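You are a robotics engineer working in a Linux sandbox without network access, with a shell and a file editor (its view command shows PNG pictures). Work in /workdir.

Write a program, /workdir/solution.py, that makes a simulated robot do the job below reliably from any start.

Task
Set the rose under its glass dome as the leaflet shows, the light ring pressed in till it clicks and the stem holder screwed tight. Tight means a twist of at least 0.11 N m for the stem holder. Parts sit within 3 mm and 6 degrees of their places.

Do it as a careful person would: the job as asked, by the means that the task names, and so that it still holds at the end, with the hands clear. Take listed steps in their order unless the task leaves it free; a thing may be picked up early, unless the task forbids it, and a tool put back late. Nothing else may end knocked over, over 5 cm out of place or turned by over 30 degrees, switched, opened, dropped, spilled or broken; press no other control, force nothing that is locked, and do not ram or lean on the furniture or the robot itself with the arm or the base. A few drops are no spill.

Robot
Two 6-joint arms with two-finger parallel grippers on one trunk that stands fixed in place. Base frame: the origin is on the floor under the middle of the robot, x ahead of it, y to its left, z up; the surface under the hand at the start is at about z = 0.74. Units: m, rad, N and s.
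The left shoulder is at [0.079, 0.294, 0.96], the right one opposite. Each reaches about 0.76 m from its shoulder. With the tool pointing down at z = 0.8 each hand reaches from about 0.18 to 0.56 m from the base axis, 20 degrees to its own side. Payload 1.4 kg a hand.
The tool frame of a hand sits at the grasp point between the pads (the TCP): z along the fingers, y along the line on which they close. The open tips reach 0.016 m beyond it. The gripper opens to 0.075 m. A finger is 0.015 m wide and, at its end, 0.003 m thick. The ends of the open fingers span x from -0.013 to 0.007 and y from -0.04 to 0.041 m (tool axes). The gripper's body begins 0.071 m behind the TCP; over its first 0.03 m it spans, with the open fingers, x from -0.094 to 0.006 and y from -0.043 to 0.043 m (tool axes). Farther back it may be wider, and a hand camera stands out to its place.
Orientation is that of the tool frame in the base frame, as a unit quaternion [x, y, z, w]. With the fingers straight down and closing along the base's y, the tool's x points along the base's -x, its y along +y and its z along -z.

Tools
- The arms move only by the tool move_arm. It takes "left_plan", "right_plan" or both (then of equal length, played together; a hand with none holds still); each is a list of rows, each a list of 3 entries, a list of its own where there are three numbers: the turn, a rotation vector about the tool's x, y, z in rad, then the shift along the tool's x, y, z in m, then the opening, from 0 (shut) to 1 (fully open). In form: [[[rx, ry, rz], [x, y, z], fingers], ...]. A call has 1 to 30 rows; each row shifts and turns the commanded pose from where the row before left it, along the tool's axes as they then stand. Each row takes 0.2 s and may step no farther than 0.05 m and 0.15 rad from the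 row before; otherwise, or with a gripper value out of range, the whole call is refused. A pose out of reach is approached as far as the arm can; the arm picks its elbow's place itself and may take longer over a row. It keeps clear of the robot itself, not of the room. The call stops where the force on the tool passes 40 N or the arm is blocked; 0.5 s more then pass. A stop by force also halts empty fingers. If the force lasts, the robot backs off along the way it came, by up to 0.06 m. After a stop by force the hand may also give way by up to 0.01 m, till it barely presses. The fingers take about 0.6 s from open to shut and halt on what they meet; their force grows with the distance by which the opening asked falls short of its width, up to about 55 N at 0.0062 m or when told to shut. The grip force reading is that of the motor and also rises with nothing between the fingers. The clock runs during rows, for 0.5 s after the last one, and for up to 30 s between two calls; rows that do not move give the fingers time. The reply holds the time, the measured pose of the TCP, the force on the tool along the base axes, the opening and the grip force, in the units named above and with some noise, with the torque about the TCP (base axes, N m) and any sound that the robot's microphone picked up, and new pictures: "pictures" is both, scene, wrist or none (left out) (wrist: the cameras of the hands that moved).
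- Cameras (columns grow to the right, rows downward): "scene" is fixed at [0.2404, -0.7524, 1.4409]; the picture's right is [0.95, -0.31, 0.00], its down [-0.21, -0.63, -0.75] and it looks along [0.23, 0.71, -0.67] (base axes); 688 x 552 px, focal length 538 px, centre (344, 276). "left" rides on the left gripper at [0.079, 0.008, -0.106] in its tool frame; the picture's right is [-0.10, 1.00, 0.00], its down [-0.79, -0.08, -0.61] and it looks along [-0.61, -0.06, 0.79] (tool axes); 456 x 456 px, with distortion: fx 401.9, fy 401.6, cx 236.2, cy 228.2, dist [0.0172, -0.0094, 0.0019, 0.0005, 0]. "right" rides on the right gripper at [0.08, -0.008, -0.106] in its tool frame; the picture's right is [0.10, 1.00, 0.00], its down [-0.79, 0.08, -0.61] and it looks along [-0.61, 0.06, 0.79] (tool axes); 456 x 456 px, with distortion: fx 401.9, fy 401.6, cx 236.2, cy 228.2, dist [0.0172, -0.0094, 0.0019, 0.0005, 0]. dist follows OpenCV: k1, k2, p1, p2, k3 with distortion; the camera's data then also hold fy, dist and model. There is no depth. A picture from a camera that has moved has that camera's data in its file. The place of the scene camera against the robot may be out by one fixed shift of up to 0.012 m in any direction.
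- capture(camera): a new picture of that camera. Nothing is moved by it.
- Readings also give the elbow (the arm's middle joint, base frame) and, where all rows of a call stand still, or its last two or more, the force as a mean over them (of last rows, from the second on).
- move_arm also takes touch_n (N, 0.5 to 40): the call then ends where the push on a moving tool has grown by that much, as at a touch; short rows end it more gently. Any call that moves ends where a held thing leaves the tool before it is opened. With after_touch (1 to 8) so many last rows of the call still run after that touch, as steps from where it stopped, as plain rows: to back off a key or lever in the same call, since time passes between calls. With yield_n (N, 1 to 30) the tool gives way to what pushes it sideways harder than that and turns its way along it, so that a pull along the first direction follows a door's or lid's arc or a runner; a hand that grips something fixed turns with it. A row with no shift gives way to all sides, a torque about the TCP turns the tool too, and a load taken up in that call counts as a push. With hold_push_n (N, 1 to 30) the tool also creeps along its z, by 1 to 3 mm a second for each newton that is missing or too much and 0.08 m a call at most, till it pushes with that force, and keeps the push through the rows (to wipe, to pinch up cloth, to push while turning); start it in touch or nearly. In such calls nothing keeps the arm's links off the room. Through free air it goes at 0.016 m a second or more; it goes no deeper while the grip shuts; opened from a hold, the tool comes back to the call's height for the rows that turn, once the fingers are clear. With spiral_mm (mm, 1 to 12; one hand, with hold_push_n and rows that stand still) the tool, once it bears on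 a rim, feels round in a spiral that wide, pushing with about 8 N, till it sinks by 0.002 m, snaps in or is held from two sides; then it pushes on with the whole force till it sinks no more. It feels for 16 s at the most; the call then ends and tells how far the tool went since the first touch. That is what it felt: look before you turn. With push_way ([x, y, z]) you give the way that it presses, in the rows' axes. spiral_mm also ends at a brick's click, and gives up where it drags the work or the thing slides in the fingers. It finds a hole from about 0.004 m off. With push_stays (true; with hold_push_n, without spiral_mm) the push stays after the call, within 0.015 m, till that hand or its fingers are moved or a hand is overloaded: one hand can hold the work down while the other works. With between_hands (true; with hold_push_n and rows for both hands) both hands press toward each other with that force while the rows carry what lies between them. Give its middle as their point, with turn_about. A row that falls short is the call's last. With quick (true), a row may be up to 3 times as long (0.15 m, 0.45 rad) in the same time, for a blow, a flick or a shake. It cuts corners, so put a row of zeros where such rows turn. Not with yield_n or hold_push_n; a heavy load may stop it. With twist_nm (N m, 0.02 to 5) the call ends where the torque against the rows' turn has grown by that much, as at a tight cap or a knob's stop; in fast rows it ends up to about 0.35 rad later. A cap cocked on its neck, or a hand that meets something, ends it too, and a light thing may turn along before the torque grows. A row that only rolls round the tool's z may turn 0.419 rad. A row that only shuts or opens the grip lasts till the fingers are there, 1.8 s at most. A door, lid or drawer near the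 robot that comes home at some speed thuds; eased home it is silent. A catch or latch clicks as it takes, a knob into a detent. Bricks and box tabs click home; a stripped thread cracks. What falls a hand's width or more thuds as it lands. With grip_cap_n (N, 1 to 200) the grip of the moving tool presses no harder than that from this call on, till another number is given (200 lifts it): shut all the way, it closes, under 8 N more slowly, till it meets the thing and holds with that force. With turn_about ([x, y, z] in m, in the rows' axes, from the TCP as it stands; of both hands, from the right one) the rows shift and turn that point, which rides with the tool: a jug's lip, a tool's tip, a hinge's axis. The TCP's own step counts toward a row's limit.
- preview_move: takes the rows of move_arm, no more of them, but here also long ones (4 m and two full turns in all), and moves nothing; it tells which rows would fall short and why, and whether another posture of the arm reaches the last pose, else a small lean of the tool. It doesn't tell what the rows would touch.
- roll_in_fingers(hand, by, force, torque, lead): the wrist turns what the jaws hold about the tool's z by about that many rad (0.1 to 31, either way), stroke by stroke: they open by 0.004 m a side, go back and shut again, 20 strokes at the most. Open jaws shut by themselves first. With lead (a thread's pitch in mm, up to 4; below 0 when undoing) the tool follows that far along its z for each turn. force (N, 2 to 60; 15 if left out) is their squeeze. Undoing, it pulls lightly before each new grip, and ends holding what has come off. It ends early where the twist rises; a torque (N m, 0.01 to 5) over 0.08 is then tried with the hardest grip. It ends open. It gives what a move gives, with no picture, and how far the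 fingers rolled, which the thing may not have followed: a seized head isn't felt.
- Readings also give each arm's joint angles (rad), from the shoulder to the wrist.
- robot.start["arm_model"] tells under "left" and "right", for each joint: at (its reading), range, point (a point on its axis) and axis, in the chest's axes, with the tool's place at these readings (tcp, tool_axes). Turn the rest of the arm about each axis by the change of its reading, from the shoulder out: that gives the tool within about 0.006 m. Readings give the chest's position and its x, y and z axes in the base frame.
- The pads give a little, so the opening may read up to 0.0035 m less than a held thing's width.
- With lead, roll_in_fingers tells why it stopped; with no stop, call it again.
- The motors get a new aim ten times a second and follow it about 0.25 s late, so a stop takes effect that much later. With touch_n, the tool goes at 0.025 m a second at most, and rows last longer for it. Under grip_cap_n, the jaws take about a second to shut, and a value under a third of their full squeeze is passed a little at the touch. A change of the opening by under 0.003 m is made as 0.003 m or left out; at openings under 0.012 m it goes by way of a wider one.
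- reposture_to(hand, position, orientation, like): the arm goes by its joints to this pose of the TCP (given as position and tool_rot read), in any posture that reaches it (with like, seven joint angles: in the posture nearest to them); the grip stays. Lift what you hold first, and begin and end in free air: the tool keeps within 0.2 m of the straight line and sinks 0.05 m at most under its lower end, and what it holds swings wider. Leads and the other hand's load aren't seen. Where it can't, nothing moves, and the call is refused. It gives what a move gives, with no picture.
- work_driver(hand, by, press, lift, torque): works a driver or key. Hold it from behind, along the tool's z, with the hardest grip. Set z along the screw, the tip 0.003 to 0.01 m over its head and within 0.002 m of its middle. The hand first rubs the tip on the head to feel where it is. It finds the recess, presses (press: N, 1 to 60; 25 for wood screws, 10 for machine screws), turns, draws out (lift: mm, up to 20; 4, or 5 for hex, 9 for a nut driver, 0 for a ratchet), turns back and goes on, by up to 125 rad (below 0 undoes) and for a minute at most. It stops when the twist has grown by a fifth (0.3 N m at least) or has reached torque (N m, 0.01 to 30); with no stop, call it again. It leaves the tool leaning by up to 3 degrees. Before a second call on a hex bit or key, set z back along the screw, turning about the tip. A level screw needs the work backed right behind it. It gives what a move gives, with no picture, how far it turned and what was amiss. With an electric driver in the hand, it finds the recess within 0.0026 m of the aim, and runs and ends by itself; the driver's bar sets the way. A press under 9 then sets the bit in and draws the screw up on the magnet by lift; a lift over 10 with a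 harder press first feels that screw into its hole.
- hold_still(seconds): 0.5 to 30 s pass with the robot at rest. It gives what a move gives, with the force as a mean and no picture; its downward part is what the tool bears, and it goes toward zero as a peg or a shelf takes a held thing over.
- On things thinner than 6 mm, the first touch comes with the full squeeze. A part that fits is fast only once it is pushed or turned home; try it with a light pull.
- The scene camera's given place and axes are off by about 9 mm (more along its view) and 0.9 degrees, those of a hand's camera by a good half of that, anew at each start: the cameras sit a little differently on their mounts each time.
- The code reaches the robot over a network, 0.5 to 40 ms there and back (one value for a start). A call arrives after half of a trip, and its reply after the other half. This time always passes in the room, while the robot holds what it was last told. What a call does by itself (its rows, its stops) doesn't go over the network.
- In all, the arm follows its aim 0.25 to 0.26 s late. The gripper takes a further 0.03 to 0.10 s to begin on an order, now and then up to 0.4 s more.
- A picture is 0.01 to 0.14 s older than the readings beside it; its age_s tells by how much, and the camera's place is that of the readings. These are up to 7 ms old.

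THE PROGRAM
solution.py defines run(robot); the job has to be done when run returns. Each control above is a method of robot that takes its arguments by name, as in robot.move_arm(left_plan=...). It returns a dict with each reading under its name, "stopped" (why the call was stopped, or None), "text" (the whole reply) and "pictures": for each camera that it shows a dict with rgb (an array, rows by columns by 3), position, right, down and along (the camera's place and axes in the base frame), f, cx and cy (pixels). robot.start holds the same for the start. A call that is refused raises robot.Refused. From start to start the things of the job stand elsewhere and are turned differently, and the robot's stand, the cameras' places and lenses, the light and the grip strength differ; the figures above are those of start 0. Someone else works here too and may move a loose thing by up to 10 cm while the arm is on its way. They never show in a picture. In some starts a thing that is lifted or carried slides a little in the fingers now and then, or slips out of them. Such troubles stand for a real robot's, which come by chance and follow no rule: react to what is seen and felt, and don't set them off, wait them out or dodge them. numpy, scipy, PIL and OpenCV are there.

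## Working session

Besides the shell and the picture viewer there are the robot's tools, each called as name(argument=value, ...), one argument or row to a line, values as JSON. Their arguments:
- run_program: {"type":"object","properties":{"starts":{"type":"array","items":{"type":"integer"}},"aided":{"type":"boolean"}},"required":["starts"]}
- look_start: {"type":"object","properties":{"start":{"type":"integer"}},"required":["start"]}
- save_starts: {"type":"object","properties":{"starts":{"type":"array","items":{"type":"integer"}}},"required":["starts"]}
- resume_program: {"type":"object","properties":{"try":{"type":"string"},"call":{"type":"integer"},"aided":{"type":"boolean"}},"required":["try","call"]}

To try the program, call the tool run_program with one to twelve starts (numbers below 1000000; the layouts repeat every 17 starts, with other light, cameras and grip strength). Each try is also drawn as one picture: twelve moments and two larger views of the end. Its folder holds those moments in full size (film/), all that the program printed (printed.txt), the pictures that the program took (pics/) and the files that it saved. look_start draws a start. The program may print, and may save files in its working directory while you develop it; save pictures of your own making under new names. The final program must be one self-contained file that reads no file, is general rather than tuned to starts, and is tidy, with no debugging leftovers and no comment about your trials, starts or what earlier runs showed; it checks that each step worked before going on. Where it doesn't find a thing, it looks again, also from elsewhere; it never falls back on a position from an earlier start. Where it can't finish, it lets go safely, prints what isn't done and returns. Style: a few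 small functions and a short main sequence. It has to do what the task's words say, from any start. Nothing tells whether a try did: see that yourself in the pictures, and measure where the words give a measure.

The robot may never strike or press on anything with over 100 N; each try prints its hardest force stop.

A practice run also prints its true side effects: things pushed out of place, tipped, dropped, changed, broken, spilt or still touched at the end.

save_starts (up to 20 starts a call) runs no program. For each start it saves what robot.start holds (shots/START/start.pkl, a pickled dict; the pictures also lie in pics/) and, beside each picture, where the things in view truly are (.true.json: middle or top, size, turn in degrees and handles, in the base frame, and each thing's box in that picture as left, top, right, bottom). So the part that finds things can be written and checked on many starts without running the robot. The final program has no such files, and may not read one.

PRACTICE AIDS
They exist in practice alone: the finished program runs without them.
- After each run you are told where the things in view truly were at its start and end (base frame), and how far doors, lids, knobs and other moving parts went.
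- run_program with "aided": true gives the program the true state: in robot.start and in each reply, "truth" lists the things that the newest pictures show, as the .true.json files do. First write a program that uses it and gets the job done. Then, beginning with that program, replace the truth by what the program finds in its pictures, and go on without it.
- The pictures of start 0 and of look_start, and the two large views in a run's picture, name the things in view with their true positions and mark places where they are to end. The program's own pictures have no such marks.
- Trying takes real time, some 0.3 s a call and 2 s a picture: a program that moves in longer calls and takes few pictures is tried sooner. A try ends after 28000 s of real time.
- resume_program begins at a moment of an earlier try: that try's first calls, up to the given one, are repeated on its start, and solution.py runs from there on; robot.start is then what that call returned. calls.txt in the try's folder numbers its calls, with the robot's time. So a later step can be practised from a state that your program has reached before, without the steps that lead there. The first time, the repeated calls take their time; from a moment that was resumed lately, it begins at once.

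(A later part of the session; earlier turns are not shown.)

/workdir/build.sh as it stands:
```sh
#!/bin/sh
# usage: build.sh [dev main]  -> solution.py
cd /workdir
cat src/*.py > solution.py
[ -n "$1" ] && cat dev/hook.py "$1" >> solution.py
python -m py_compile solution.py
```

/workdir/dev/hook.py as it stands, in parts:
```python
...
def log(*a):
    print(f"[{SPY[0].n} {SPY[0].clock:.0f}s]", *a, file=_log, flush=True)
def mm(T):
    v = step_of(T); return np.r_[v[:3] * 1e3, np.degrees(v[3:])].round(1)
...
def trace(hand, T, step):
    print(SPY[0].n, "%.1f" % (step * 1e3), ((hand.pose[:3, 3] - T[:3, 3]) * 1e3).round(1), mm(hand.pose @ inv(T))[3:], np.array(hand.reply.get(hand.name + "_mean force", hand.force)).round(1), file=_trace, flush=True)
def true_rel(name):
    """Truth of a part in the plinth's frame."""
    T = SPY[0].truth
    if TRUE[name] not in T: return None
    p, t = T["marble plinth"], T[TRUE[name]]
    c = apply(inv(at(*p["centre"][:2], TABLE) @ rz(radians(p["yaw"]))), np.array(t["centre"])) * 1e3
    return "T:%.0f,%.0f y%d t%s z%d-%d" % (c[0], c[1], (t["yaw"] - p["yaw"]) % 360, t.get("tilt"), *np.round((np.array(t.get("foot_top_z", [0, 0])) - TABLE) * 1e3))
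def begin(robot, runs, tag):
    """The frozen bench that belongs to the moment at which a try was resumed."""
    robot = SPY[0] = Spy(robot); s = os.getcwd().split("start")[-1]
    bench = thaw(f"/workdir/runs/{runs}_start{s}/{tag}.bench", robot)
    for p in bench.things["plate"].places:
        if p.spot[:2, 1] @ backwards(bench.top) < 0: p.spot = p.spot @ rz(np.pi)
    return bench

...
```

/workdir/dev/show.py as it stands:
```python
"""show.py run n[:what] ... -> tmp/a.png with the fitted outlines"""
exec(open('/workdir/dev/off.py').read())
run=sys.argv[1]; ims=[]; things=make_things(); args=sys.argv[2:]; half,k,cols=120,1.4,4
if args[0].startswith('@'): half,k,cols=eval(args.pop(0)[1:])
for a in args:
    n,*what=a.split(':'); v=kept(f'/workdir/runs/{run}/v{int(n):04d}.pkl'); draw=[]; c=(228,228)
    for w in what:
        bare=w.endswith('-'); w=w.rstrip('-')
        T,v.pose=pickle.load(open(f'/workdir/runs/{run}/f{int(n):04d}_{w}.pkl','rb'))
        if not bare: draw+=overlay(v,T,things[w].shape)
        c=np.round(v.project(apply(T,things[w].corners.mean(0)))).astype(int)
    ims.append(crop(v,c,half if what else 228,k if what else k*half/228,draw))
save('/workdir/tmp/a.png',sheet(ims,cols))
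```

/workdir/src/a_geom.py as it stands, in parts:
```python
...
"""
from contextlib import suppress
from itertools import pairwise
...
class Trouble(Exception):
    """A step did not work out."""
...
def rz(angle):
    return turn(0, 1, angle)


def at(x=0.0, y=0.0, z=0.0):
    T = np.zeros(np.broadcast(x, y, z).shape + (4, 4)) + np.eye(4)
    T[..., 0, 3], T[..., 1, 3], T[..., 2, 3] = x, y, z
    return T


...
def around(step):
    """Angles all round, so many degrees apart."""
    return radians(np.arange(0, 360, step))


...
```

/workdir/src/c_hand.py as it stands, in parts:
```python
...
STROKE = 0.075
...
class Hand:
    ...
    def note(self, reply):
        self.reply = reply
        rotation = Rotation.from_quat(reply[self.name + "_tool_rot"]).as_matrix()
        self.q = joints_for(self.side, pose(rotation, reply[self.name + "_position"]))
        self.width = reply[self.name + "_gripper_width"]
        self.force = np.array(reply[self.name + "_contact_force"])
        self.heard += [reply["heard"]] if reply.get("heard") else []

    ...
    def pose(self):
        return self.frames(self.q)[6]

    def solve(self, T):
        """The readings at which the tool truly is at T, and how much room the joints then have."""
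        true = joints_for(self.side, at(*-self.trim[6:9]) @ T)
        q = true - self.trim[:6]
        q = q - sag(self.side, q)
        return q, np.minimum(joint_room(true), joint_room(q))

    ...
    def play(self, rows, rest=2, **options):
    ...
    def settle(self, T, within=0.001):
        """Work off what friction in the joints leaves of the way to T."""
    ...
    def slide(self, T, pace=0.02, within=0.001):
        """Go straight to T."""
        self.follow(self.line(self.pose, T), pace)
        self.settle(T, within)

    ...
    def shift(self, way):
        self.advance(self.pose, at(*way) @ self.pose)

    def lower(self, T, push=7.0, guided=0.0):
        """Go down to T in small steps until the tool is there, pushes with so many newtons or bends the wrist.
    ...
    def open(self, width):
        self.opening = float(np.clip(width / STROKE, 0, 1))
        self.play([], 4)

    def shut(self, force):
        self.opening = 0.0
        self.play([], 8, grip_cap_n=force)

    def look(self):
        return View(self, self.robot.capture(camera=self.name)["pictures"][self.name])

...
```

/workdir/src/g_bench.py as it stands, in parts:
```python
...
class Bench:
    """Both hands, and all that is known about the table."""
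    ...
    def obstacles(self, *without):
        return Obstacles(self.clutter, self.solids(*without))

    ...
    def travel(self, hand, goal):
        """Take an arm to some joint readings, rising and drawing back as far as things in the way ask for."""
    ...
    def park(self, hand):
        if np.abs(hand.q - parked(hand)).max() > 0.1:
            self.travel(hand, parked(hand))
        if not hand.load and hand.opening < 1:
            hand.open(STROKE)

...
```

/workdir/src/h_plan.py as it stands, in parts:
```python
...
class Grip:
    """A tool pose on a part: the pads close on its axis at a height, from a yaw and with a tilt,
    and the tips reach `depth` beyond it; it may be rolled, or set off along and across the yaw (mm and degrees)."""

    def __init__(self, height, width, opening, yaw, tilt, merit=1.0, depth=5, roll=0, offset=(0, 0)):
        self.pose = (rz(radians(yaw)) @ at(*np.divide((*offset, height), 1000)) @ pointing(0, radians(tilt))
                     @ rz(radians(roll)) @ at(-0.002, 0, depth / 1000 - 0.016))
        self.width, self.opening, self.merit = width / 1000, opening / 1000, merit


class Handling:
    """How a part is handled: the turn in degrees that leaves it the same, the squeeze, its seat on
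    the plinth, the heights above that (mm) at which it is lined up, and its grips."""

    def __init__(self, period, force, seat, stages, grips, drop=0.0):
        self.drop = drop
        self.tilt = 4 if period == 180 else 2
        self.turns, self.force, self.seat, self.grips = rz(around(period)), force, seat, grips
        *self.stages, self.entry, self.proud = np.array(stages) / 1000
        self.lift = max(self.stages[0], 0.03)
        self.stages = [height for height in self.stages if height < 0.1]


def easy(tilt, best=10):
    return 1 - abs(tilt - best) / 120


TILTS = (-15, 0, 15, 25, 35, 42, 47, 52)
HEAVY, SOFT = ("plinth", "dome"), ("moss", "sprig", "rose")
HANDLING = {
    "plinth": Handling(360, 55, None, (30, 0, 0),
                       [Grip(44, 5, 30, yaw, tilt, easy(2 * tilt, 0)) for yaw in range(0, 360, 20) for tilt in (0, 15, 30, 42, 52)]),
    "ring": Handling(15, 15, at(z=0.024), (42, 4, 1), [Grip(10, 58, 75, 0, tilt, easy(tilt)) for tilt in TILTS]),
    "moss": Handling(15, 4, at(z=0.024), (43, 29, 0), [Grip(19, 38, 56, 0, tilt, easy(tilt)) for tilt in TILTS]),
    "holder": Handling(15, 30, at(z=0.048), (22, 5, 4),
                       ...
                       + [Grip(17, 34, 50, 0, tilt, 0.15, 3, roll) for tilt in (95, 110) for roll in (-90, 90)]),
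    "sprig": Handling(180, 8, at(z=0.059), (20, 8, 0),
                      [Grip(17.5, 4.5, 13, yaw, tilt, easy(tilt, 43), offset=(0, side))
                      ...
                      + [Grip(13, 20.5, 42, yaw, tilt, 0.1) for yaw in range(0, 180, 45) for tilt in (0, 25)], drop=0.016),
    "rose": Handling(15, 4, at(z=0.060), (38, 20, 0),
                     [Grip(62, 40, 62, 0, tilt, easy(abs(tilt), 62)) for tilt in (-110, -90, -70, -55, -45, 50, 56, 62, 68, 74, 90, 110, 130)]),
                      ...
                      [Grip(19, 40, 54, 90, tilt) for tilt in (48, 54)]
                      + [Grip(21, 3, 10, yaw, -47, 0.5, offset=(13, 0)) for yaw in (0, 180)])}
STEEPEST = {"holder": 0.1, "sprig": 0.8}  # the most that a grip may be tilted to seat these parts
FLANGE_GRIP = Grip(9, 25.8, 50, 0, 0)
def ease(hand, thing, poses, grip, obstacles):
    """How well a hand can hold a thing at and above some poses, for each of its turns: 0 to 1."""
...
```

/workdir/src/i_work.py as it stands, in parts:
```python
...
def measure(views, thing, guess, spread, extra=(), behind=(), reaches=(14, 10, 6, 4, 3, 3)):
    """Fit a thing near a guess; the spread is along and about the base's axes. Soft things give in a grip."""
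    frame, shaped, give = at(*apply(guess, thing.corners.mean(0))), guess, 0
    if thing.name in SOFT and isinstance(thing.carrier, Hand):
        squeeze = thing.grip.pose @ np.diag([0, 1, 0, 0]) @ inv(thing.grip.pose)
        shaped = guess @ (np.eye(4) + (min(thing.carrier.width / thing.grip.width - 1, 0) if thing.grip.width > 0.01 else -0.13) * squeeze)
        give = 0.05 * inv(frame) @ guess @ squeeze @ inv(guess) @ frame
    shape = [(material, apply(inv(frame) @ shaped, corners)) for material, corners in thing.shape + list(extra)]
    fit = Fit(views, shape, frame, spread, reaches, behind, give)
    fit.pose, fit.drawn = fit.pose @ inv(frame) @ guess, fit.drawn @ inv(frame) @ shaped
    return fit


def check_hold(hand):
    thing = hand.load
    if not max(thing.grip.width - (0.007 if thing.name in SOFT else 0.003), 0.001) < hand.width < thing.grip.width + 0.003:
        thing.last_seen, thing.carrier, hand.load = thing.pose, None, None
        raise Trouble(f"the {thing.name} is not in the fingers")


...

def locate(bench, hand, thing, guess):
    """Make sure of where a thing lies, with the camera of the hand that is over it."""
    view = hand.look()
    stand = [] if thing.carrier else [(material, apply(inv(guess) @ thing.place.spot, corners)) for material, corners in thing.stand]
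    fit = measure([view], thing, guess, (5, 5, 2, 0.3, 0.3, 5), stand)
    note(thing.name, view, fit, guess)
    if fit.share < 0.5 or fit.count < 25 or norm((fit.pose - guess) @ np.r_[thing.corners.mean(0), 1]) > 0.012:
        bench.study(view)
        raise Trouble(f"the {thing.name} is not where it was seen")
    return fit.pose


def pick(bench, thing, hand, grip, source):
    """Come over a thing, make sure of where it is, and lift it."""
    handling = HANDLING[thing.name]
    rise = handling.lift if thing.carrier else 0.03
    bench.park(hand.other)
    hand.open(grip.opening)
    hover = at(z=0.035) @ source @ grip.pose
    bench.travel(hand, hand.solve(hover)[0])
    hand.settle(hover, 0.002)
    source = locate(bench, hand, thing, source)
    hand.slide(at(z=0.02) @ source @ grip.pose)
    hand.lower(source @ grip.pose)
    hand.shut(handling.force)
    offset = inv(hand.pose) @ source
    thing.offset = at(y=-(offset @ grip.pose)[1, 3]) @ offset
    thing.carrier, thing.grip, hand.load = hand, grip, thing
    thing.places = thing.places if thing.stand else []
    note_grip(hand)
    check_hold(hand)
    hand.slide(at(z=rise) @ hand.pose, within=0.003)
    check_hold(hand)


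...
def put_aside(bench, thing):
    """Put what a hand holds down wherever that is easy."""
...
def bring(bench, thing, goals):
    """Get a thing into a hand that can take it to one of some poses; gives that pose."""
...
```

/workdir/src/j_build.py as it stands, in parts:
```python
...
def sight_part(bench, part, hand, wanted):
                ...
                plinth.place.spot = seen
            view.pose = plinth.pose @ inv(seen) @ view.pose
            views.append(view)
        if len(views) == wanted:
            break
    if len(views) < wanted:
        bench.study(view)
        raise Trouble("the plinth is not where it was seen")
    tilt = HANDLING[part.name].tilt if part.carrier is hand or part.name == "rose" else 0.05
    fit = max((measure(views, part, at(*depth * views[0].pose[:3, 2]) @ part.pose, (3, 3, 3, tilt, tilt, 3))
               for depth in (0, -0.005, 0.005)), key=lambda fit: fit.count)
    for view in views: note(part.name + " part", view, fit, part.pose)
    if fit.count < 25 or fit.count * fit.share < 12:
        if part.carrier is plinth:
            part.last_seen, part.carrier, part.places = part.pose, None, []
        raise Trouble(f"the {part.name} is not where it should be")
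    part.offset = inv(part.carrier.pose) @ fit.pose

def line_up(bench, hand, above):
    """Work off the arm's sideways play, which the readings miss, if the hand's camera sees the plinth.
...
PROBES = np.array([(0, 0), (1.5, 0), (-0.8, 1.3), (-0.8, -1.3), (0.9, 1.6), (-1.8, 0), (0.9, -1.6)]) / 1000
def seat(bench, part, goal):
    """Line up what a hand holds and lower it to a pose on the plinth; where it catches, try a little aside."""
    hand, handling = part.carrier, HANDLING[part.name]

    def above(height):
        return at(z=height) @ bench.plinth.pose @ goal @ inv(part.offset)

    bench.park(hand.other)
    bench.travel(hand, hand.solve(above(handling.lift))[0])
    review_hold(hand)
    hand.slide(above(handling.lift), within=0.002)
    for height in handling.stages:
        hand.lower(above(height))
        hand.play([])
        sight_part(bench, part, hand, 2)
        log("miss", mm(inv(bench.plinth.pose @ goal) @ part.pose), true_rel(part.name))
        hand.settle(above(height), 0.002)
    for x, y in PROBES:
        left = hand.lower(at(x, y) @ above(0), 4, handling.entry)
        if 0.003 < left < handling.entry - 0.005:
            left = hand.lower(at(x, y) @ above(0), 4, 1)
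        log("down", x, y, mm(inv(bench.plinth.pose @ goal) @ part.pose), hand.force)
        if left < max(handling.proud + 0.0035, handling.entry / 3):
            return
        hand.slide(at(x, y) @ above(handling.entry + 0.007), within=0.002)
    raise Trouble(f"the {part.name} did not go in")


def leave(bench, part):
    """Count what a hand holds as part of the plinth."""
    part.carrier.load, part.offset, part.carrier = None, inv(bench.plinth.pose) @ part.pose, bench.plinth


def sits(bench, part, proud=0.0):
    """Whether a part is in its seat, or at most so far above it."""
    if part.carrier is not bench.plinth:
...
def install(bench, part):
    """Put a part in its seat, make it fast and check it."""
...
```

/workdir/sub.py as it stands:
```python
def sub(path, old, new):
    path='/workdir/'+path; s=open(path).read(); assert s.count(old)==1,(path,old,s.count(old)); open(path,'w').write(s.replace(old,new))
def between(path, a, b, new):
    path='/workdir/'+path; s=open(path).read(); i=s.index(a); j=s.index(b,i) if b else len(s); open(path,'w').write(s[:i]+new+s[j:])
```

```bash
cd /workdir && python - <<'E'
from sub import *
sub('src/c_hand.py','''    def shut(self, force):
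        self.opening = 0.0
        self.play([], 8, grip_cap_n=force)
''','''    def shut(self, force, width=0.0):
        """Close with at most some force, and no farther than some width; a soft thing may give way at first."""
        self.opening = width / STROKE
        with suppress(Trouble) if width else nullcontext():
            self.play([], 8, grip_cap_n=force)
        if width:
            self.play([], 4)
''')
sub('src/a_geom.py','from contextlib import suppress','from contextlib import nullcontext, suppress')
between('src/h_plan.py','class Handling:','def easy','''class Handling:
    """How a part is handled: the turn in degrees that leaves it the same, the squeeze, its seat on
    the plinth, the heights above that (mm) at which it is lined up, and its grips. `push` is the force
    at which it counts as caught; the fingers close no farther than `gap`."""

    def __init__(self, period, force, seat, stages, grips, push=4, gap=0.0):
        self.turns, self.force, self.seat, self.grips = rz(around(period)), force, seat, grips
        self.push, self.gap = push, gap
        *self.stages, self.entry, self.proud = np.array(stages) / 1000
        self.lift = max(self.stages[0], 0.03)
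        self.stages = [height for height in self.stages if height < 0.1]


''')
between('src/h_plan.py','    "sprig": Handling(','    "rose": Handling','''    "sprig": Handling(180, 9, at(z=0.059), (36, 23, 0),
                      [Grip(13, 20.7, 42, yaw, tilt, easy(tilt) * (1 if min(yaw, 180 - yaw) < 25 else 0.5))
                       for yaw in range(0, 180, 20) for tilt in TILTS], gap=0.0196),
''')
sub('src/h_plan.py',"offset=(13, 0)) for yaw in (0, 180)])}","offset=(13, 0)) for yaw in (0, 180)], push=8)}")
sub('src/h_plan.py','"sprig": 0.8}','"sprig": 0.75}')
sub('src/h_plan.py',"set off along and across the yaw (mm and degrees)","set off along the yaw (mm and degrees)")
sub('src/h_plan.py',"offset=(0, 0)):","ahead=0):")
sub('src/h_plan.py',"at(*np.divide((*offset, height), 1000))","at(ahead / 1000, 0, height / 1000)")
sub('src/h_plan.py',"offset=(13, 0))","ahead=13)")
sub('src/i_work.py',"(min(thing.carrier.width / thing.grip.width - 1, 0) if thing.grip.width > 0.01 else -0.13) * squeeze)","min(thing.carrier.width / thing.grip.width - 1, 0) * squeeze)")
sub('src/i_work.py',"hand.shut(handling.force)","hand.shut(handling.force, handling.gap)")
between('src/i_work.py','def check_hold','def locate','''def check_hold(hand, seen=True):
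    """Make sure that the fingers are as far apart as what they hold is wide."""
    thing = hand.load
    narrowest = max(thing.grip.width - (0.007 if thing.name in SOFT else 0.003), 0.001)
    if not (seen and narrowest < hand.width < thing.grip.width + 0.003):
        thing.last_seen, thing.carrier, hand.load = thing.pose, None, None
        raise Trouble(f"the {thing.name} is not in the fingers")


def review_hold(hand):
    """See how a thing lies in the fingers now."""
    check_hold(hand)
    thing, view = hand.load, hand.look()
    fit = measure([view], thing, thing.pose, (2, 2, 2, 2, 2, 3), reaches=(30, 20, 14, 10, 6, 4, 3, 3))
    note(thing.name + " in hand", view, fit, thing.pose)
    if fit.count > 25 and fit.share > 0.4:
        thing.offset = inv(hand.pose) @ fit.pose
    check_hold(hand, fit.count > 10 or not HANDLING[thing.name].gap)


''')
sub('src/j_build.py',"tilt = HANDLING[part.name].tilt if part","tilt = 2 if part")
between('src/j_build.py',"    for x, y in PROBES:","def leave",'''    for x, y in PROBES:
        hand.lower(at(x, y) @ above(handling.entry + 0.004))
        line_up(bench, hand, inv(bench.plinth.pose) @ at(x, y) @ above(handling.entry + 0.004))
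        if handling.gap:
            hand.lower(at(x, y) @ above(handling.entry - 0.006), handling.push, 0.006)
            review_hold(hand)
        left = (hand.pose - above(0))[2, 3]
        for _ in range(2):
            if 0.003 < left < handling.entry - 0.003 or not handling.gap and left > handling.entry + 0.002:
                left = hand.lower(at(x, y) @ above(0), handling.push, handling.entry)
        log("down", x, y, mm(inv(bench.plinth.pose @ goal) @ part.pose), hand.force, hand.width, true_rel(part.name))
        if left < max(handling.proud + 0.0035, handling.entry / 3):
            return
        hand.slide(at(x, y) @ above(handling.entry + 0.007), within=0.002)
    raise Trouble(f"the {part.name} did not go in")


''')
E
cat > dev/exp13.py <<'E'


def run(robot):
    bench = begin(robot, "029", "holder"); part = bench.things["sprig"]
    def find(thing):
        if not thing.known: raise RuntimeError("lost")
    Bench.find = lambda self, thing: find(thing)
    try:
        for trial in range(4):
            install(bench, part)
            bring(bench, part, at(z=0.001) @ part.pose[None]); put_aside(bench, part)
    except Exception: log(traceback.format_exc()[-400:].replace("\n", "|"))
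E
./build.sh dev/exp13.py
```

```text
(no output)
```

resume_program(
  try="029_start1",
  call=656,
  aided=true,
)

```text
start 1: the program ran to its end; ended at 1108 s after 158 calls; force stops 0; side effects: none; picture: runs/044_start1/film.png
truly, at the start (base frame, m): marble plinth middle [0.369, -0.117, 0.767], turned 165.0 degrees; moss cushion middle [0.549, -0.124, 0.752], turned -170.0 degrees; leaf sprig middle [0.574, -0.048, 0.747], turned -25.0 degrees; rose head middle [0.622, -0.276, 0.761], turned 80.0 degrees; glass dome middle [0.509, -0.284, 0.822], turned -85.0 degrees; name plate middle [0.514, -0.418, 0.765], turned -91.0 degrees; light ring middle [0.351, 0.072, 0.746], turned 137.0 degrees; stem holder middle [0.447, 0.038, 0.751], turned -113.0 degrees; rose block middle [0.4, -0.245, 0.755], turned -90.0 degrees; plate block middle [0.514, -0.418, 0.75], turned -91.0 degrees; onion head middle [0.505, -0.55, 0.77], turned -90.0 degrees; copper boiler middle [0.39, -0.595, 0.786], turned -90.0 degrees
truly, at the end (base frame, m): marble plinth middle [0.395, -0.068, 0.767], turned -121.0 degrees; moss cushion middle [0.395, -0.068, 0.776], turned -153.0 degrees; leaf sprig middle [0.338, -0.106, 0.837], turned 48.0 degrees; rose head middle [0.622, -0.276, 0.761], turned 80.0 degrees; glass dome middle [0.509, -0.284, 0.822], turned -85.0 degrees; name plate middle [0.514, -0.418, 0.765], turned -91.0 degrees; light ring middle [0.395, -0.068, 0.771], turned 120.0 degrees; stem holder middle [0.395, -0.068, 0.805], turned -25.0 degrees; rose block middle [0.4, -0.245, 0.755], turned -90.0 degrees; plate block middle [0.514, -0.418, 0.75], turned -91.0 degrees
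```

```bash
cd /workdir && ./r 044_start1 0 9999 140 | grep -av "plinth:\|plan "
```

```text
662  v662 r sprig: 5.4 -4.3 0.7 -0.2 0.2 -0.9 n=176 s=0.93 w=0.99
676  grip sprig w 19.1 F 2.6 off 2.2 0 1 0.5 0.2 -0.5
682  v682 r sprig in hand: -0.7 -0.7 0.9 -1.2 -1.4 0.2 n=122 s=0.91 w=0.76
688  v686 r sprig part: -0.9 -2.1 1.3 -0.5 0.4 0.1 n=151 s=0.69 w=0.78
688  v688 l sprig part: -0.9 -2.1 1.3 -0.5 0.4 0.1 n=151 s=0.69 w=0.78
688  miss -1.2 -1 40.7 -0.2 0.1 0.3 T:1-0 y179 t2 z99-116
701  line 0.03 0.93 0.6
703  line -0.36 0.47 1.2
716  v716 r sprig in hand: 0.5 1.1 3.9 -2.9 3.5 -11.4 n=62 s=0.48 w=0.75
716  down 0.0 0.0 4.7 -0.4 21.3 1.3 3.5 -10.8 -1.2 0.7 2.8 0.0191 T:-2-1 y167 t4 z79-100
726  line 2.17 -0.11 0.29
728  line 0.9 -0.36 0.68
730  line 0.37 -0.74 0.7
732  line 0.01 -0.16 0.7
743  v743 r sprig in hand: -0.6 0.4 0.7 0.3 1.8 2.3 n=57 s=0.48 w=0.71
743  down 0.0015 0.0 2.9 -0.3 20.6 2.2 0.5 2.6 -1.8 -1.5 6.5 0.0195 T:-02 y180 t4 z80-98
756  line -1.1 -0.19 -0.5
758  line -0.56 -0.09 -0.1
771  v771 r sprig in hand: -0 -0.7 0.5 -0.1 -1.6 0.2 n=64 s=0.54 w=0.70
781  down -0.0008 0.0013 1.7 0 0.1 -2 -1.3 0.1 -0.3 0.1 0.6 0.0203 T:1-1 y174 t2 z59-76
788  v784 r sprig part: -0.2 -0.4 -0.8 -0 0 -4.5 n=157 s=0.55 w=0.99
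788  v788 l sprig part: -0.2 -0.4 -0.8 -0 0 -4.5 n=157 s=0.55 w=0.99
788  SAT sprig 0.5 0 -0.8 0.1 -0 175.5 True T:00 y174 t0 z59-74
796  v796 r sprig: 0.1 -0.5 0.1 -0.1 0 -1 n=170 s=0.78 w=1.00
812  grip sprig w 19.9 F 60.2 off -0.2 0 -1.3 -0.1 0.1 -0.1
814  ollow| self.playrow for q in path for row in self.rows_toq pace rest| ~~~~~~~~~^^^^^^^^^^^^^^^^^^^^^^^^^^^^^^^^^^^^^^^^^^^^^^^^^^^^^^^^
```

```bash
cd /workdir && tail -2 runs/044_start1/log.txt | cut -c1-500; ./t 044_start1 689 716; python dev/show.py 044_start1 @100,1.8,4 686:sprig 703 716:sprig- 743:sprig- 758 771:sprig- 784:sprig 788:sprig
```

```text
[814 1108s] !! move_arm stopped in row 7 (right hand): the held thing left the tool; the commanded pose is now the measured one {} []
[814 1108s] ollow|    self.play([row for q in path for row in self.rows_to(q, pace)], rest)|    ~~~~~~~~~^^^^^^^^^^^^^^^^^^^^^^^^^^^^^^^^^^^^^^^^^^^^^^^^^^^^^^^^^^^^|  File "solution.py", line 488, in play|    raise Trouble(self.reply["stopped"] or f"out of the {self.name} arm's reach")|<run_path>.Trouble: stopped in row 7 (right hand): the held thing left the tool; the commanded pose is now the measured one|
693 2.0 -0.9 -0.2 6.7 -0.2 -0. 0.5 -1.2 -0.9 0.5
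694 1.7 -0.3 0.5 3.5 -0.2 0.1 0.5 -2. -0.2 -0.5
695 1.0 0.2 0.2 3.7 -0.2 -0. 0.5 -0.3 -0.4 -0.1
696 1.0 0.4 0.9 4. -0.1 -0.2 0.6 -0.2 -0.2 0.6
697 1.0 0.9 0.8 3.7 -0. -0.2 0.5 0. -0.9 1.1
698 1.0 0.5 0.1 2.1 -0.1 -0.2 0.4 -0.7 0.3 0.7
699 1.0 0.2 -0.2 0.8 -0.1 -0.2 0.4 -0.1 -0.3 1.6
700 1.0 -1.4 -0.2 -0.6 -0.1 -0.2 0.6 -0.1 0.9 0.6
704 1.0 0.5 -0.5 8.8 -0.1 -0.2 0.6 -0.9 0.2 -0.4
705 1.0 0.5 -0.2 8.6 -0. -0.3 0.5 -0.3 -0.2 1.5
706 1.0 0.5 -0.1 8.6 -0. -0.3 0.5 0.2 0.3 0.5
707 1.0 -0.5 0.5 7.1 -0. -0.1 0.6 -0.1 -0.3 1. 
708 1.0 0.2 0.2 6.1 0.1 -0.2 0.5 -0.6 0.2 1.6
709 1.0 0.9 -0.2 5.4 0.1 -0.2 0.5 -0.5 0.2 2.4
710 1.0 0.9 1. 4.2 0.3 -0.4 0.6 -0.5 -0.2 2.6
711 1.0 0.8 1.7 3.5 0.4 -0.4 0.6 -1.3 -0.8 2.3
712 1.0 1.1 2.1 2.6 0.4 -0.4 0.6 -0.8 -0.3 2. 
713 1.0 1.3 2.1 2.3 0.5 -0.4 0.6 -0.4 0.3 2.7
714 1.0 1.6 1.9 1.6 0.7 -0.4 0.7 -0.4 -0.2 2.1
715 1.0 2.2 2.4 0.4 0.6 -0.5 0.6 -1.2 0.7 2.8
```

View /workdir/tmp/a.png

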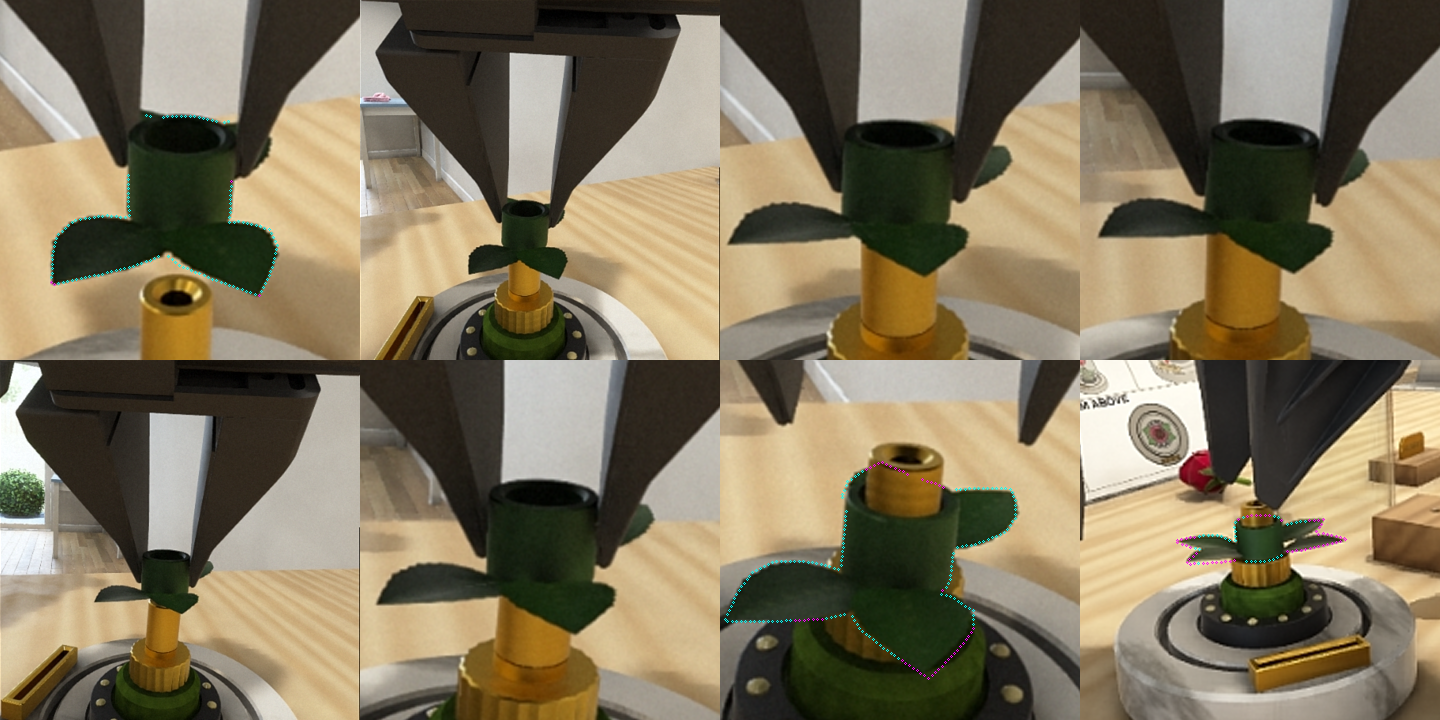

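```bash
cd /workdir; python - <<'E'
from sub import *
sub('src/h_plan.py',"gap=0.0196","gap=0.0203")
sub('src/i_work.py',"hand.shut(handling.force, handling.gap)","hand.shut(handling.force, 0 if thing.carrier else handling.gap)")
sub('src/i_work.py',"(2, 2, 2, 2, 2, 3), reaches","(2, 2, 2, 2, 2, 8), reaches")
sub('src/j_build.py',"(3, 3, 3, tilt, tilt, 3))","(3, 3, 3, tilt, tilt, 8))")
sub('src/j_build.py','''            hand.lower(at(x, y) @ above(handling.entry - 0.006), handling.push, 0.006)
            review_hold(hand)
''','''            hand.lower(at(x, y) @ above(handling.entry - 0.002), handling.push, 0.002)
            for side in (1, 1, -1, -1, -1, -1, 1, 1):
                hand.shift(0.0015 * side * hand.pose[:3, 1] - (0, 0, 0.0004))
                trace(hand, above(0), 0)
            hand.lower(above(handling.entry - 0.007), handling.push, 1)
            review_hold(hand)
''')
E
sed -i 's/range(4)/range(5)/' dev/exp13.py; ./build.sh dev/exp13.py
```

```text
(no output)
```

resume_program(
  try="029_start1",
  call=656,
  aided=true,
)

```text
start 1: the program ran to its end; ended at 989 s after 26 calls; force stops 0; side effects: none; picture: runs/045_start1/film.png
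truly, at the start (base frame, m): marble plinth middle [0.369, -0.117, 0.767], turned 165.0 degrees; moss cushion middle [0.549, -0.124, 0.752], turned -170.0 degrees; leaf sprig middle [0.574, -0.048, 0.747], turned -25.0 degrees; rose head middle [0.622, -0.276, 0.761], turned 80.0 degrees; glass dome middle [0.509, -0.284, 0.822], turned -85.0 degrees; name plate middle [0.514, -0.418, 0.765], turned -91.0 degrees; light ring middle [0.351, 0.072, 0.746], turned 137.0 degrees; stem holder middle [0.447, 0.038, 0.751], turned -113.0 degrees; rose block middle [0.4, -0.245, 0.755], turned -90.0 degrees; plate block middle [0.514, -0.418, 0.75], turned -91.0 degrees; onion head middle [0.505, -0.55, 0.77], turned -90.0 degrees; copper boiler middle [0.39, -0.595, 0.786], turned -90.0 degrees
truly, at the end (base frame, m): marble plinth middle [0.395, -0.068, 0.767], turned -121.0 degrees; moss cushion middle [0.395, -0.068, 0.776], turned -153.0 degrees; leaf sprig middle [0.574, -0.048, 0.747], turned -23.0 degrees; rose head middle [0.622, -0.276, 0.761], turned 80.0 degrees; glass dome middle [0.509, -0.284, 0.822], turned -85.0 degrees; name plate middle [0.514, -0.418, 0.765], turned -91.0 degrees; light ring middle [0.395, -0.068, 0.771], turned 120.0 degrees; stem holder middle [0.395, -0.068, 0.805], turned -25.0 degrees; rose block middle [0.4, -0.245, 0.755], turned -90.0 degrees; plate block middle [0.514, -0.418, 0.75], turned -91.0 degrees; leaflet middle [0.814, -0.212, 0.873], turned -92.0 degrees
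```

```bash
cd /workdir && ./r 045_start1 0 9999 130 | grep -av "plinth:\|plan \| line \|sprig part\|sprig:"
```

```text
676  grip sprig w 21.8 F 0.1 off -0.7 -0 0.6 -0.2 -0.2 -0.2
682  v682 r sprig in hand: 0 0 0 -0 0 -0 n=0 s=0.00 w=0.73
```

```bash
cd /workdir; cat runs/045_start1/log.txt | cut -c1-260; tail -12 runs/045_start1/calls.txt; ./t 045_start1 660 680 | tail -5; grep -a '!!' runs/044_start1/log.txt runs/043_start1/log.txt | cut -c1-150
```

```text
[656 951s] plan sprig right 4 35.0 [ 0.39 -0.07] True
[662 961s]   v662 r sprig: [ 5.1 -4.2  0.5 -0.2  0.2 -0.9] n=171 s=0.89 w=0.99
[676 976s]   grip sprig w 21.8 F 0.1 off [-0.7 -0.   0.6 -0.2 -0.2 -0.2]
[678 978s] plan sprig right 4 35.0 [ 0.39 -0.07] True
[682 989s]   v682 r sprig in hand: [ 0.  0.  0. -0.  0. -0.] n=0 s=0.00 w=0.73
[682 989s] , in seat|    review_hold(hand)|    ~~~~~~~~~~~^^^^^^|  File "solution.py", line 1297, in review_hold|    check_hold(hand, fit.count > 10 or not HANDLING[thing.name].gap)|    ~~~~~~~~~~^^^^^^^^^^^^^^^^^^^^^^^^^^^^^^^^^^^^^^^^^^^^^^^^^^^^^^|  File "s
671 968.8 s move_arm
672 969.6 s move_arm
673 970.4 s move_arm
674 971.1 s move_arm
675 974.7 s move_arm
676 976.0 s move_arm
677 977.6 s move_arm
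678 978.4 s move_arm
679 982.7 s move_arm
680 987.8 s move_arm
681 989.2 s move_arm
682 989.2 s capture
670 3.0 0.8 -0.3 11.9 0.5 0.1 -0.2 0.5 0.8 0.7
671 3.0 0.4 -0.4 8.5 0.5 0.1 -0.2 -0.6 0.3 1.2
672 2.1 0.2 -0.3 4.3 0.4 0.2 -0.2 -2.8 -1.9 -0.3
673 1.1 0.6 0.2 3.8 0.4 0.2 -0.2 -2.5 -1.4 0.8
674 1.0 -1.6 -0.6 0.1 0.3 0.4 -0.1 1.3 0. 0.3
runs/044_start1/log.txt:[675 974s] !! move_arm stopped in row 4 (right hand): the held thing left the tool; the commanded pose is now the measured one
runs/044_start1/log.txt:[814 1108s] !! move_arm stopped in row 7 (right hand): the held thing left the tool; the commanded pose is now the measured on
runs/043_start1/log.txt:[811 1090s] !! move_arm stopped in row 1 (left hand): the held thing left the tool; the commanded pose is now the measured one
runs/043_start1/log.txt:[864 1130s] !! move_arm stopped in row 1 (left hand): the held thing left the tool; the commanded pose is now the measured one
runs/043_start1/log.txt:[865 1131s] !! move_arm stopped in row 1 (left hand): the held thing left the tool; the commanded pose is now the measured one
runs/043_start1/log.txt:[912 1167s] !! move_arm stopped in row 1 (left hand): the held thing left the tool; the commanded pose is now the measured one
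```

```bash
cd /workdir; cat > dev/exp15.py <<'E'


def run(robot):
    bench = begin(robot, "029", "holder"); part = bench.things["sprig"]; handling = HANDLING["sprig"]
    source = part.pose; obstacles = bench.obstacles(part)
    marks = [(ease(h, part, source, g, obstacles), h, g) for h in bench.hands for g in handling.grips]
    m, hand, grip = max(marks, key=lambda x: x[0].max() * x[2].merit)
    source = source @ handling.turns[m.argmax()]
    bench.park(hand.other); hand.open(grip.opening)
    bench.travel(hand, hand.solve(at(z=0.035) @ source @ grip.pose)[0])
    def go(w, n=4, **k):
        hand.opening = w / 75; flag = ""
        try: hand.play([], n, **k)
        except Trouble: flag = "!"; hand.play([], n)
        return "%.1f/%.1f%s" % (hand.width * 1e3, hand.reply[hand.name + "_gripper_force"], flag)
    try:
        hand.settle(at(z=0.035) @ source @ grip.pose, 0.002)
        source = locate(bench, hand, part, source)
        hand.slide(at(z=0.02) @ source @ grip.pose)
        hand.lower(source @ grip.pose)
        for cap in (9, 200):
            log("direct", cap, *[(go(28), go(20.0, grip_cap_n=cap))[1] for _ in range(6)])
        for w in (20.0, 20.3, 20.6):
            log("back", w, *[go(0, grip_cap_n=7) + ">" + go(w) for _ in range(6)])
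        go(42)
    except Exception: log(traceback.format_exc()[-300:].replace("\n", "|"))
E
./build.sh dev/exp15.py
```

```text
(no output)
```

resume_program(
  try="029_start1",
  call=656,
  aided=true,
)

```text
start 1: the program ran to its end; ended at 1096 s after 84 calls; force stops 0; side effects: none; picture: runs/046_start1/film.png
truly, at the start (base frame, m): marble plinth middle [0.369, -0.117, 0.767], turned 165.0 degrees; moss cushion middle [0.549, -0.124, 0.752], turned -170.0 degrees; leaf sprig middle [0.574, -0.048, 0.747], turned -25.0 degrees; rose head middle [0.622, -0.276, 0.761], turned 80.0 degrees; glass dome middle [0.509, -0.284, 0.822], turned -85.0 degrees; name plate middle [0.514, -0.418, 0.765], turned -91.0 degrees; light ring middle [0.351, 0.072, 0.746], turned 137.0 degrees; stem holder middle [0.447, 0.038, 0.751], turned -113.0 degrees; rose block middle [0.4, -0.245, 0.755], turned -90.0 degrees; plate block middle [0.514, -0.418, 0.75], turned -91.0 degrees; onion head middle [0.505, -0.55, 0.77], turned -90.0 degrees; copper boiler middle [0.39, -0.595, 0.786], turned -90.0 degrees
truly, at the end (base frame, m): marble plinth middle [0.395, -0.068, 0.767], turned -121.0 degrees; leaf sprig middle [0.576, -0.048, 0.747], turned -29.0 degrees; rose head middle [0.622, -0.276, 0.761], turned 80.0 degrees; glass dome middle [0.509, -0.284, 0.822], turned -85.0 degrees; name plate middle [0.514, -0.418, 0.765], turned -91.0 degrees; rose block middle [0.4, -0.245, 0.755], turned -90.0 degrees; leaflet middle [0.814, -0.212, 0.873], turned -92.0 degrees; ribbon reel middle [0.88, 0.105, 0.754], turned -90.0 degrees; plate block middle [0.514, -0.418, 0.75], turned -91.0 degrees; copper boiler middle [0.39, -0.595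, 0.786], turned -90.0 degrees; onion head middle [0.505, -0.55, 0.77], turned -90.0 degrees
```

```bash
cd /workdir && ./r 046_start1 0 9999 230
```

```text
665  v665 l sprig: 4.2 -2.4 -1.6 -0.1 0.2 -0.6 n=158 s=0.84 w=0.99
691  direct 9 18.3/2.6 21.5/0.0 21.5/0.1 21.5/0.0 21.5/0.1 21.5/0.1
703  direct 200 21.1/0.1 19.9/1.3 20.3/1.3 20.7/1.6 21.1/0.1 20.3/1.2
715  back 20.0 16.4/8.3>20.7/1.0 18.3/3.0>21.5/0.0 16.0/18.5>20.7/0.5 18.7/3.1>21.5/0.0 16.0/12.2>20.3/0.6 16.8/7.5>20.7/1.4
727  back 20.3 16.4/9.2>20.7/0.5 16.8/7.7>20.7/0.0 16.4/8.1>20.3/0.8 18.3/2.8>21.5/0.0 16.4/5.7>20.7/0.1 16.8/7.4>20.7/0.1
739  back 20.6 17.5/4.5>20.7/0.1 16.0/5.6>20.3/0.8 16.4/9.0>20.7/0.5 17.2/6.2>21.1/0.0 16.4/10.1>20.3/1.2 16.0/8.2>19.5/1.9
```

```bash
cd /workdir; grep -a "grip ring\|grip plate\|grip dome" runs/02[5-9]_start*/log.txt | awk '{split($1,a,"/"); print a[2],$4,$6,$8}' | sort -k2,2 -k1,1 | awk '{printf "%s:%s %s/%s; ", substr($1,10), $2, $3, $4}'; python - <<'E'
from sub import *
between('src/c_hand.py','    def shut(self','    def look(self','''    def shut(self, force):
        self.opening = 0.0
        self.play([], 8, grip_cap_n=force)

    def pinch(self, width):
        """Hold a soft thing without squashing it: close to a width, anew until the fingers come to rest at it."""
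        asked = width - 0.0003
        for _ in range(12):
            self.opening = asked / STROKE
            for _ in range(2):
                with suppress(Trouble):  # the thing gives way at the touch, which reads as losing it
                    self.play([], 4, grip_cap_n=200)
            if abs(self.width - width) < 0.0006:
                return
            asked -= 0.25 * (self.width - width)
            self.open(width + 0.008)
        raise Trouble("the fingers do not come to rest at the width asked")

''')
sub('src/a_geom.py','from contextlib import nullcontext, suppress','from contextlib import suppress')
sub('src/h_plan.py',"gap=0.0203","gap=0.0199")
sub('src/h_plan.py',"the fingers close no farther than `gap`","a part with a `gap` is held at that width")
sub('src/i_work.py',"    hand.shut(handling.force, 0 if thing.carrier else handling.gap)\n","""    if handling.gap and not thing.carrier:
        hand.pinch(handling.gap)
    else:
        hand.shut(handling.force)
""")
E
./build.sh dev/exp13.py
```

```text
2:dome 21.3/49.7; 4:dome 21.2/52.8; 0:dome 21.2/55.5; 0:dome 21.3/54.7; 2:dome 21.3/50.1; 3:dome 21.1/57.3; 4:plate 39.2/13.5; 0:plate 39.2/14.1; 2:plate 2.4/17.5; 3:plate 39.4/9.9; 1:ring 56.2/14.2; 2:ring 57.2/12.2; 3:ring 56.7/13.8; 4:ring 56.9/13.3; 0:ring 57.2/13.8; 0:ring 57.2/14.1; 0:ring 57.3/11.7; 1:ring 56.6/14.7; 2:ring 57.2/12.4; 3:ring 56.7/13.5; 0:ring 57.2/13.6; 1:ring 56.2/13.5; 2:ring 57.2/12.2; 3:ring 56.9/13.2; 
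```

resume_program(
  try="029_start1",
  call=656,
  aided=true,
)

```text
start 1: the program ran to its end; ended at 1636 s after 670 calls; force stops 0; side effects: none; picture: runs/047_start1/film.png
truly, at the start (base frame, m): marble plinth middle [0.369, -0.117, 0.767], turned 165.0 degrees; moss cushion middle [0.549, -0.124, 0.752], turned -170.0 degrees; leaf sprig middle [0.574, -0.048, 0.747], turned -25.0 degrees; rose head middle [0.622, -0.276, 0.761], turned 80.0 degrees; glass dome middle [0.509, -0.284, 0.822], turned -85.0 degrees; name plate middle [0.514, -0.418, 0.765], turned -91.0 degrees; light ring middle [0.351, 0.072, 0.746], turned 137.0 degrees; stem holder middle [0.447, 0.038, 0.751], turned -113.0 degrees; rose block middle [0.4, -0.245, 0.755], turned -90.0 degrees; plate block middle [0.514, -0.418, 0.75], turned -91.0 degrees; onion head middle [0.505, -0.55, 0.77], turned -90.0 degrees; copper boiler middle [0.39, -0.595, 0.786], turned -90.0 degrees
truly, at the end (base frame, m): marble plinth middle [0.395, -0.068, 0.767], turned -121.0 degrees; moss cushion middle [0.395, -0.068, 0.776], turned -153.0 degrees; leaf sprig middle [0.377, -0.42, 0.747], turned -3.0 degrees; rose head middle [0.622, -0.276, 0.761], turned 80.0 degrees; glass dome middle [0.509, -0.284, 0.822], turned -85.0 degrees; name plate middle [0.514, -0.418, 0.765], turned -91.0 degrees; light ring middle [0.395, -0.068, 0.771], turned 120.0 degrees; stem holder middle [0.395, -0.068, 0.805], turned -25.0 degrees; plate block middle [0.514, -0.418, 0.75], turned -91.0 degrees; copper boiler middle [0.39, -0.595, 0.786], turned -90.0 degrees; rose block middle [0.4, -0.245, 0.755], turned -90.0 degrees; onion head middle [0.505, -0.55, 0.77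], turned -90.0 degrees; petal column middle [0.5, -0.65, 0.768], turned -90.0 degrees; stove sleeve middle [0.37, -0.715, 0.762], turned -90.0 degrees; slate base middle [0.495, -0.845, 0.754], turned -90.0 degrees
```

```bash
cd /workdir && ./r 047_start1 0 9999 130 | grep -av "plinth:\|plan \| line \|sprig part\|sprig:"
```

```text
688  grip sprig w 20.3 F 0.6 off -0.2 -0 -0.6 0.1 0.1 -0.3
694  v694 r sprig in hand: -0.9 -1.1 1.2 -1 -1.2 0.5 n=120 s=0.92 w=0.72
700  miss -2 0.5 39.5 -0.2 0.1 0.5 T:2-1 y179 t2 z98-115
728  v728 r sprig in hand: 0 -0.1 0.2 0.9 -0.9 -1.2 n=123 s=0.92 w=0.72
738  down 0.0 0.0 0.4 -0.3 0.4 -0.3 -1.5 -0.7 -0.5 0 1.5 0.0211 T:1-1 y177 t3 z58-77
743  SAT sprig -0.3 -0.7 -0.8 0 -0 178.1 True T:-0-1 y177 t0 z59-74
766  grip sprig w 20.3 F 13.1 off -0.6 -0 -0.8 -0.3 0 0.2
771  v771 r sprig in hand: -0.3 -0.1 0.2 0.3 0.8 -1.6 n=136 s=0.94 w=0.69
813  grip sprig w 19.5 F 1.8 off 0.5 0 -0.2 0.4 -0.1 0.1
818  v818 r sprig in hand: 0.1 0 1.4 -1.4 -0.1 -3.3 n=137 s=0.87 w=0.70
824  miss 0.3 -1.4 35.3 -1 -1.1 0.6 T:-0-1 y180 t1 z94-110
860  v860 r sprig in hand: -0.1 1.1 -0.3 -13.1 12.9 0.2 n=99 s=0.82 w=0.69
868  down 0.0 0.0 -2.2 -1 8.3 -4.2 -16.8 0.4 -3.2 -3.6 23.6 0.0203 T:-10 y179 t16 z65-101
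895  v895 r sprig in hand: -1.6 -1.8 2.5 -0 -0.8 0.3 n=106 s=0.88 w=0.66
907  down 0.0015 0.0 -0.9 0.3 0.1 0.3 1 0.5 1.1 0.8 0.8 0.0203 T:1-1 y179 t2 z60-79
912  SAT sprig -1.3 -0.3 -0.4 0 -0 -0.7 True T:-0-1 y179 t0 z59-74
935  grip sprig w 20.3 F 12.6 off 0.2 -0 -0.4 -0 0 -0.2
940  v940 r sprig in hand: -0.7 0.1 0.6 -1.2 1.6 -1.1 n=152 s=0.92 w=0.71
972  grip sprig w 19.5 F 1.4 off 0.6 0 0.2 0.4 -0.1 0.2
977  v977 r sprig in hand: 0.1 0.1 1 -1.4 -0.1 -0.7 n=136 s=0.87 w=0.70
983  miss 2.7 0.5 34 -0.3 -0.7 -0.3 T:20 y179 t1 z93-109
1017  v1017 r sprig in hand: -0.3 -0.1 0.1 -0.5 0.8 -0.6 n=120 s=0.77 w=0.70
1028  down 0.0 0.0 -0.6 -1.3 -0.5 -0.5 -0.2 -0.3 -1.3 -1.1 0.5 0.0203 T:-1-1 y178 t2 z58-76
1033  SAT sprig -1.4 -0.2 -0.5 0 -0 -0.8 True T:-1-1 y179 t0 z59-74
1056  grip sprig w 20.7 F 11.9 off -0.5 0 -1.8 0.1 -0.2 0.1
1061  v1061 r sprig in hand: -0.7 0.1 0.4 -1.7 1.1 3.3 n=151 s=0.88 w=0.72
1094  grip sprig w 19.9 F 1.3 off 1.3 0 0.1 0.3 -0.2 -0.3
1099  v1099 r sprig in hand: -0.5 -0.4 -0.4 -1.1 0.3 -0.2 n=142 s=0.83 w=0.75
1105  miss 0.4 -1.2 36.8 -0.4 -1 0 T:-0-1 y179 t1 z95-112
1136  v1136 r sprig in hand: 0.3 0.8 -1.6 -7.9 8.1 -3.5 n=116 s=0.75 w=0.77
1145  down 0.0 0.0 -1.2 -1.2 -0.5 -3 -10.2 -3.2 0.1 -0.2 1.7 0.0203 T:00 y174 t6 z59-81
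1150  SAT sprig -0.6 -0.2 -0.6 0 0 -4.4 True T:00 y175 t0 z59-74
1171  grip sprig w 20.7 F 12.4 off 0.8 0 -0.5 0.1 -0.1 -0.1
1177  v1177 r sprig in hand: 0.2 0.1 0.2 -1.4 -1.1 -0.1 n=144 s=0.88 w=0.70
1215  grip sprig w 19.9 F 1.5 off -0.7 -0 -0.6 0.2 -0.3 0.1
1221  v1221 r sprig in hand: 0.4 0.5 0.9 -0.3 -0.8 -0.3 n=131 s=0.85 w=0.68
1227  miss -0.1 1.1 38.4 0.2 0.9 0.4 T:1-2 y180 t1 z97-113
1263  v1263 r sprig in hand: 0.1 -0.3 0.1 -0.8 -0.6 -0.1 n=119 s=0.77 w=0.68
1274  down 0.0 0.0 0.7 -0.5 -0.2 -1 -0.1 0.3 -0.3 0.2 0.9 0.0211 T:1-1 y179 t1 z58-75
1280  SAT sprig -0.2 -0.7 -0.6 -0 -0 180 True T:1-1 y179 t0 z59-74
1305  grip sprig w 20.3 F 12.7 off 0.5 -0 -0.6 0 -0 0.1
1311  v1311 r sprig in hand: -0.5 0.1 0.6 -0.2 1.3 -1 n=141 s=0.93 w=0.70
```

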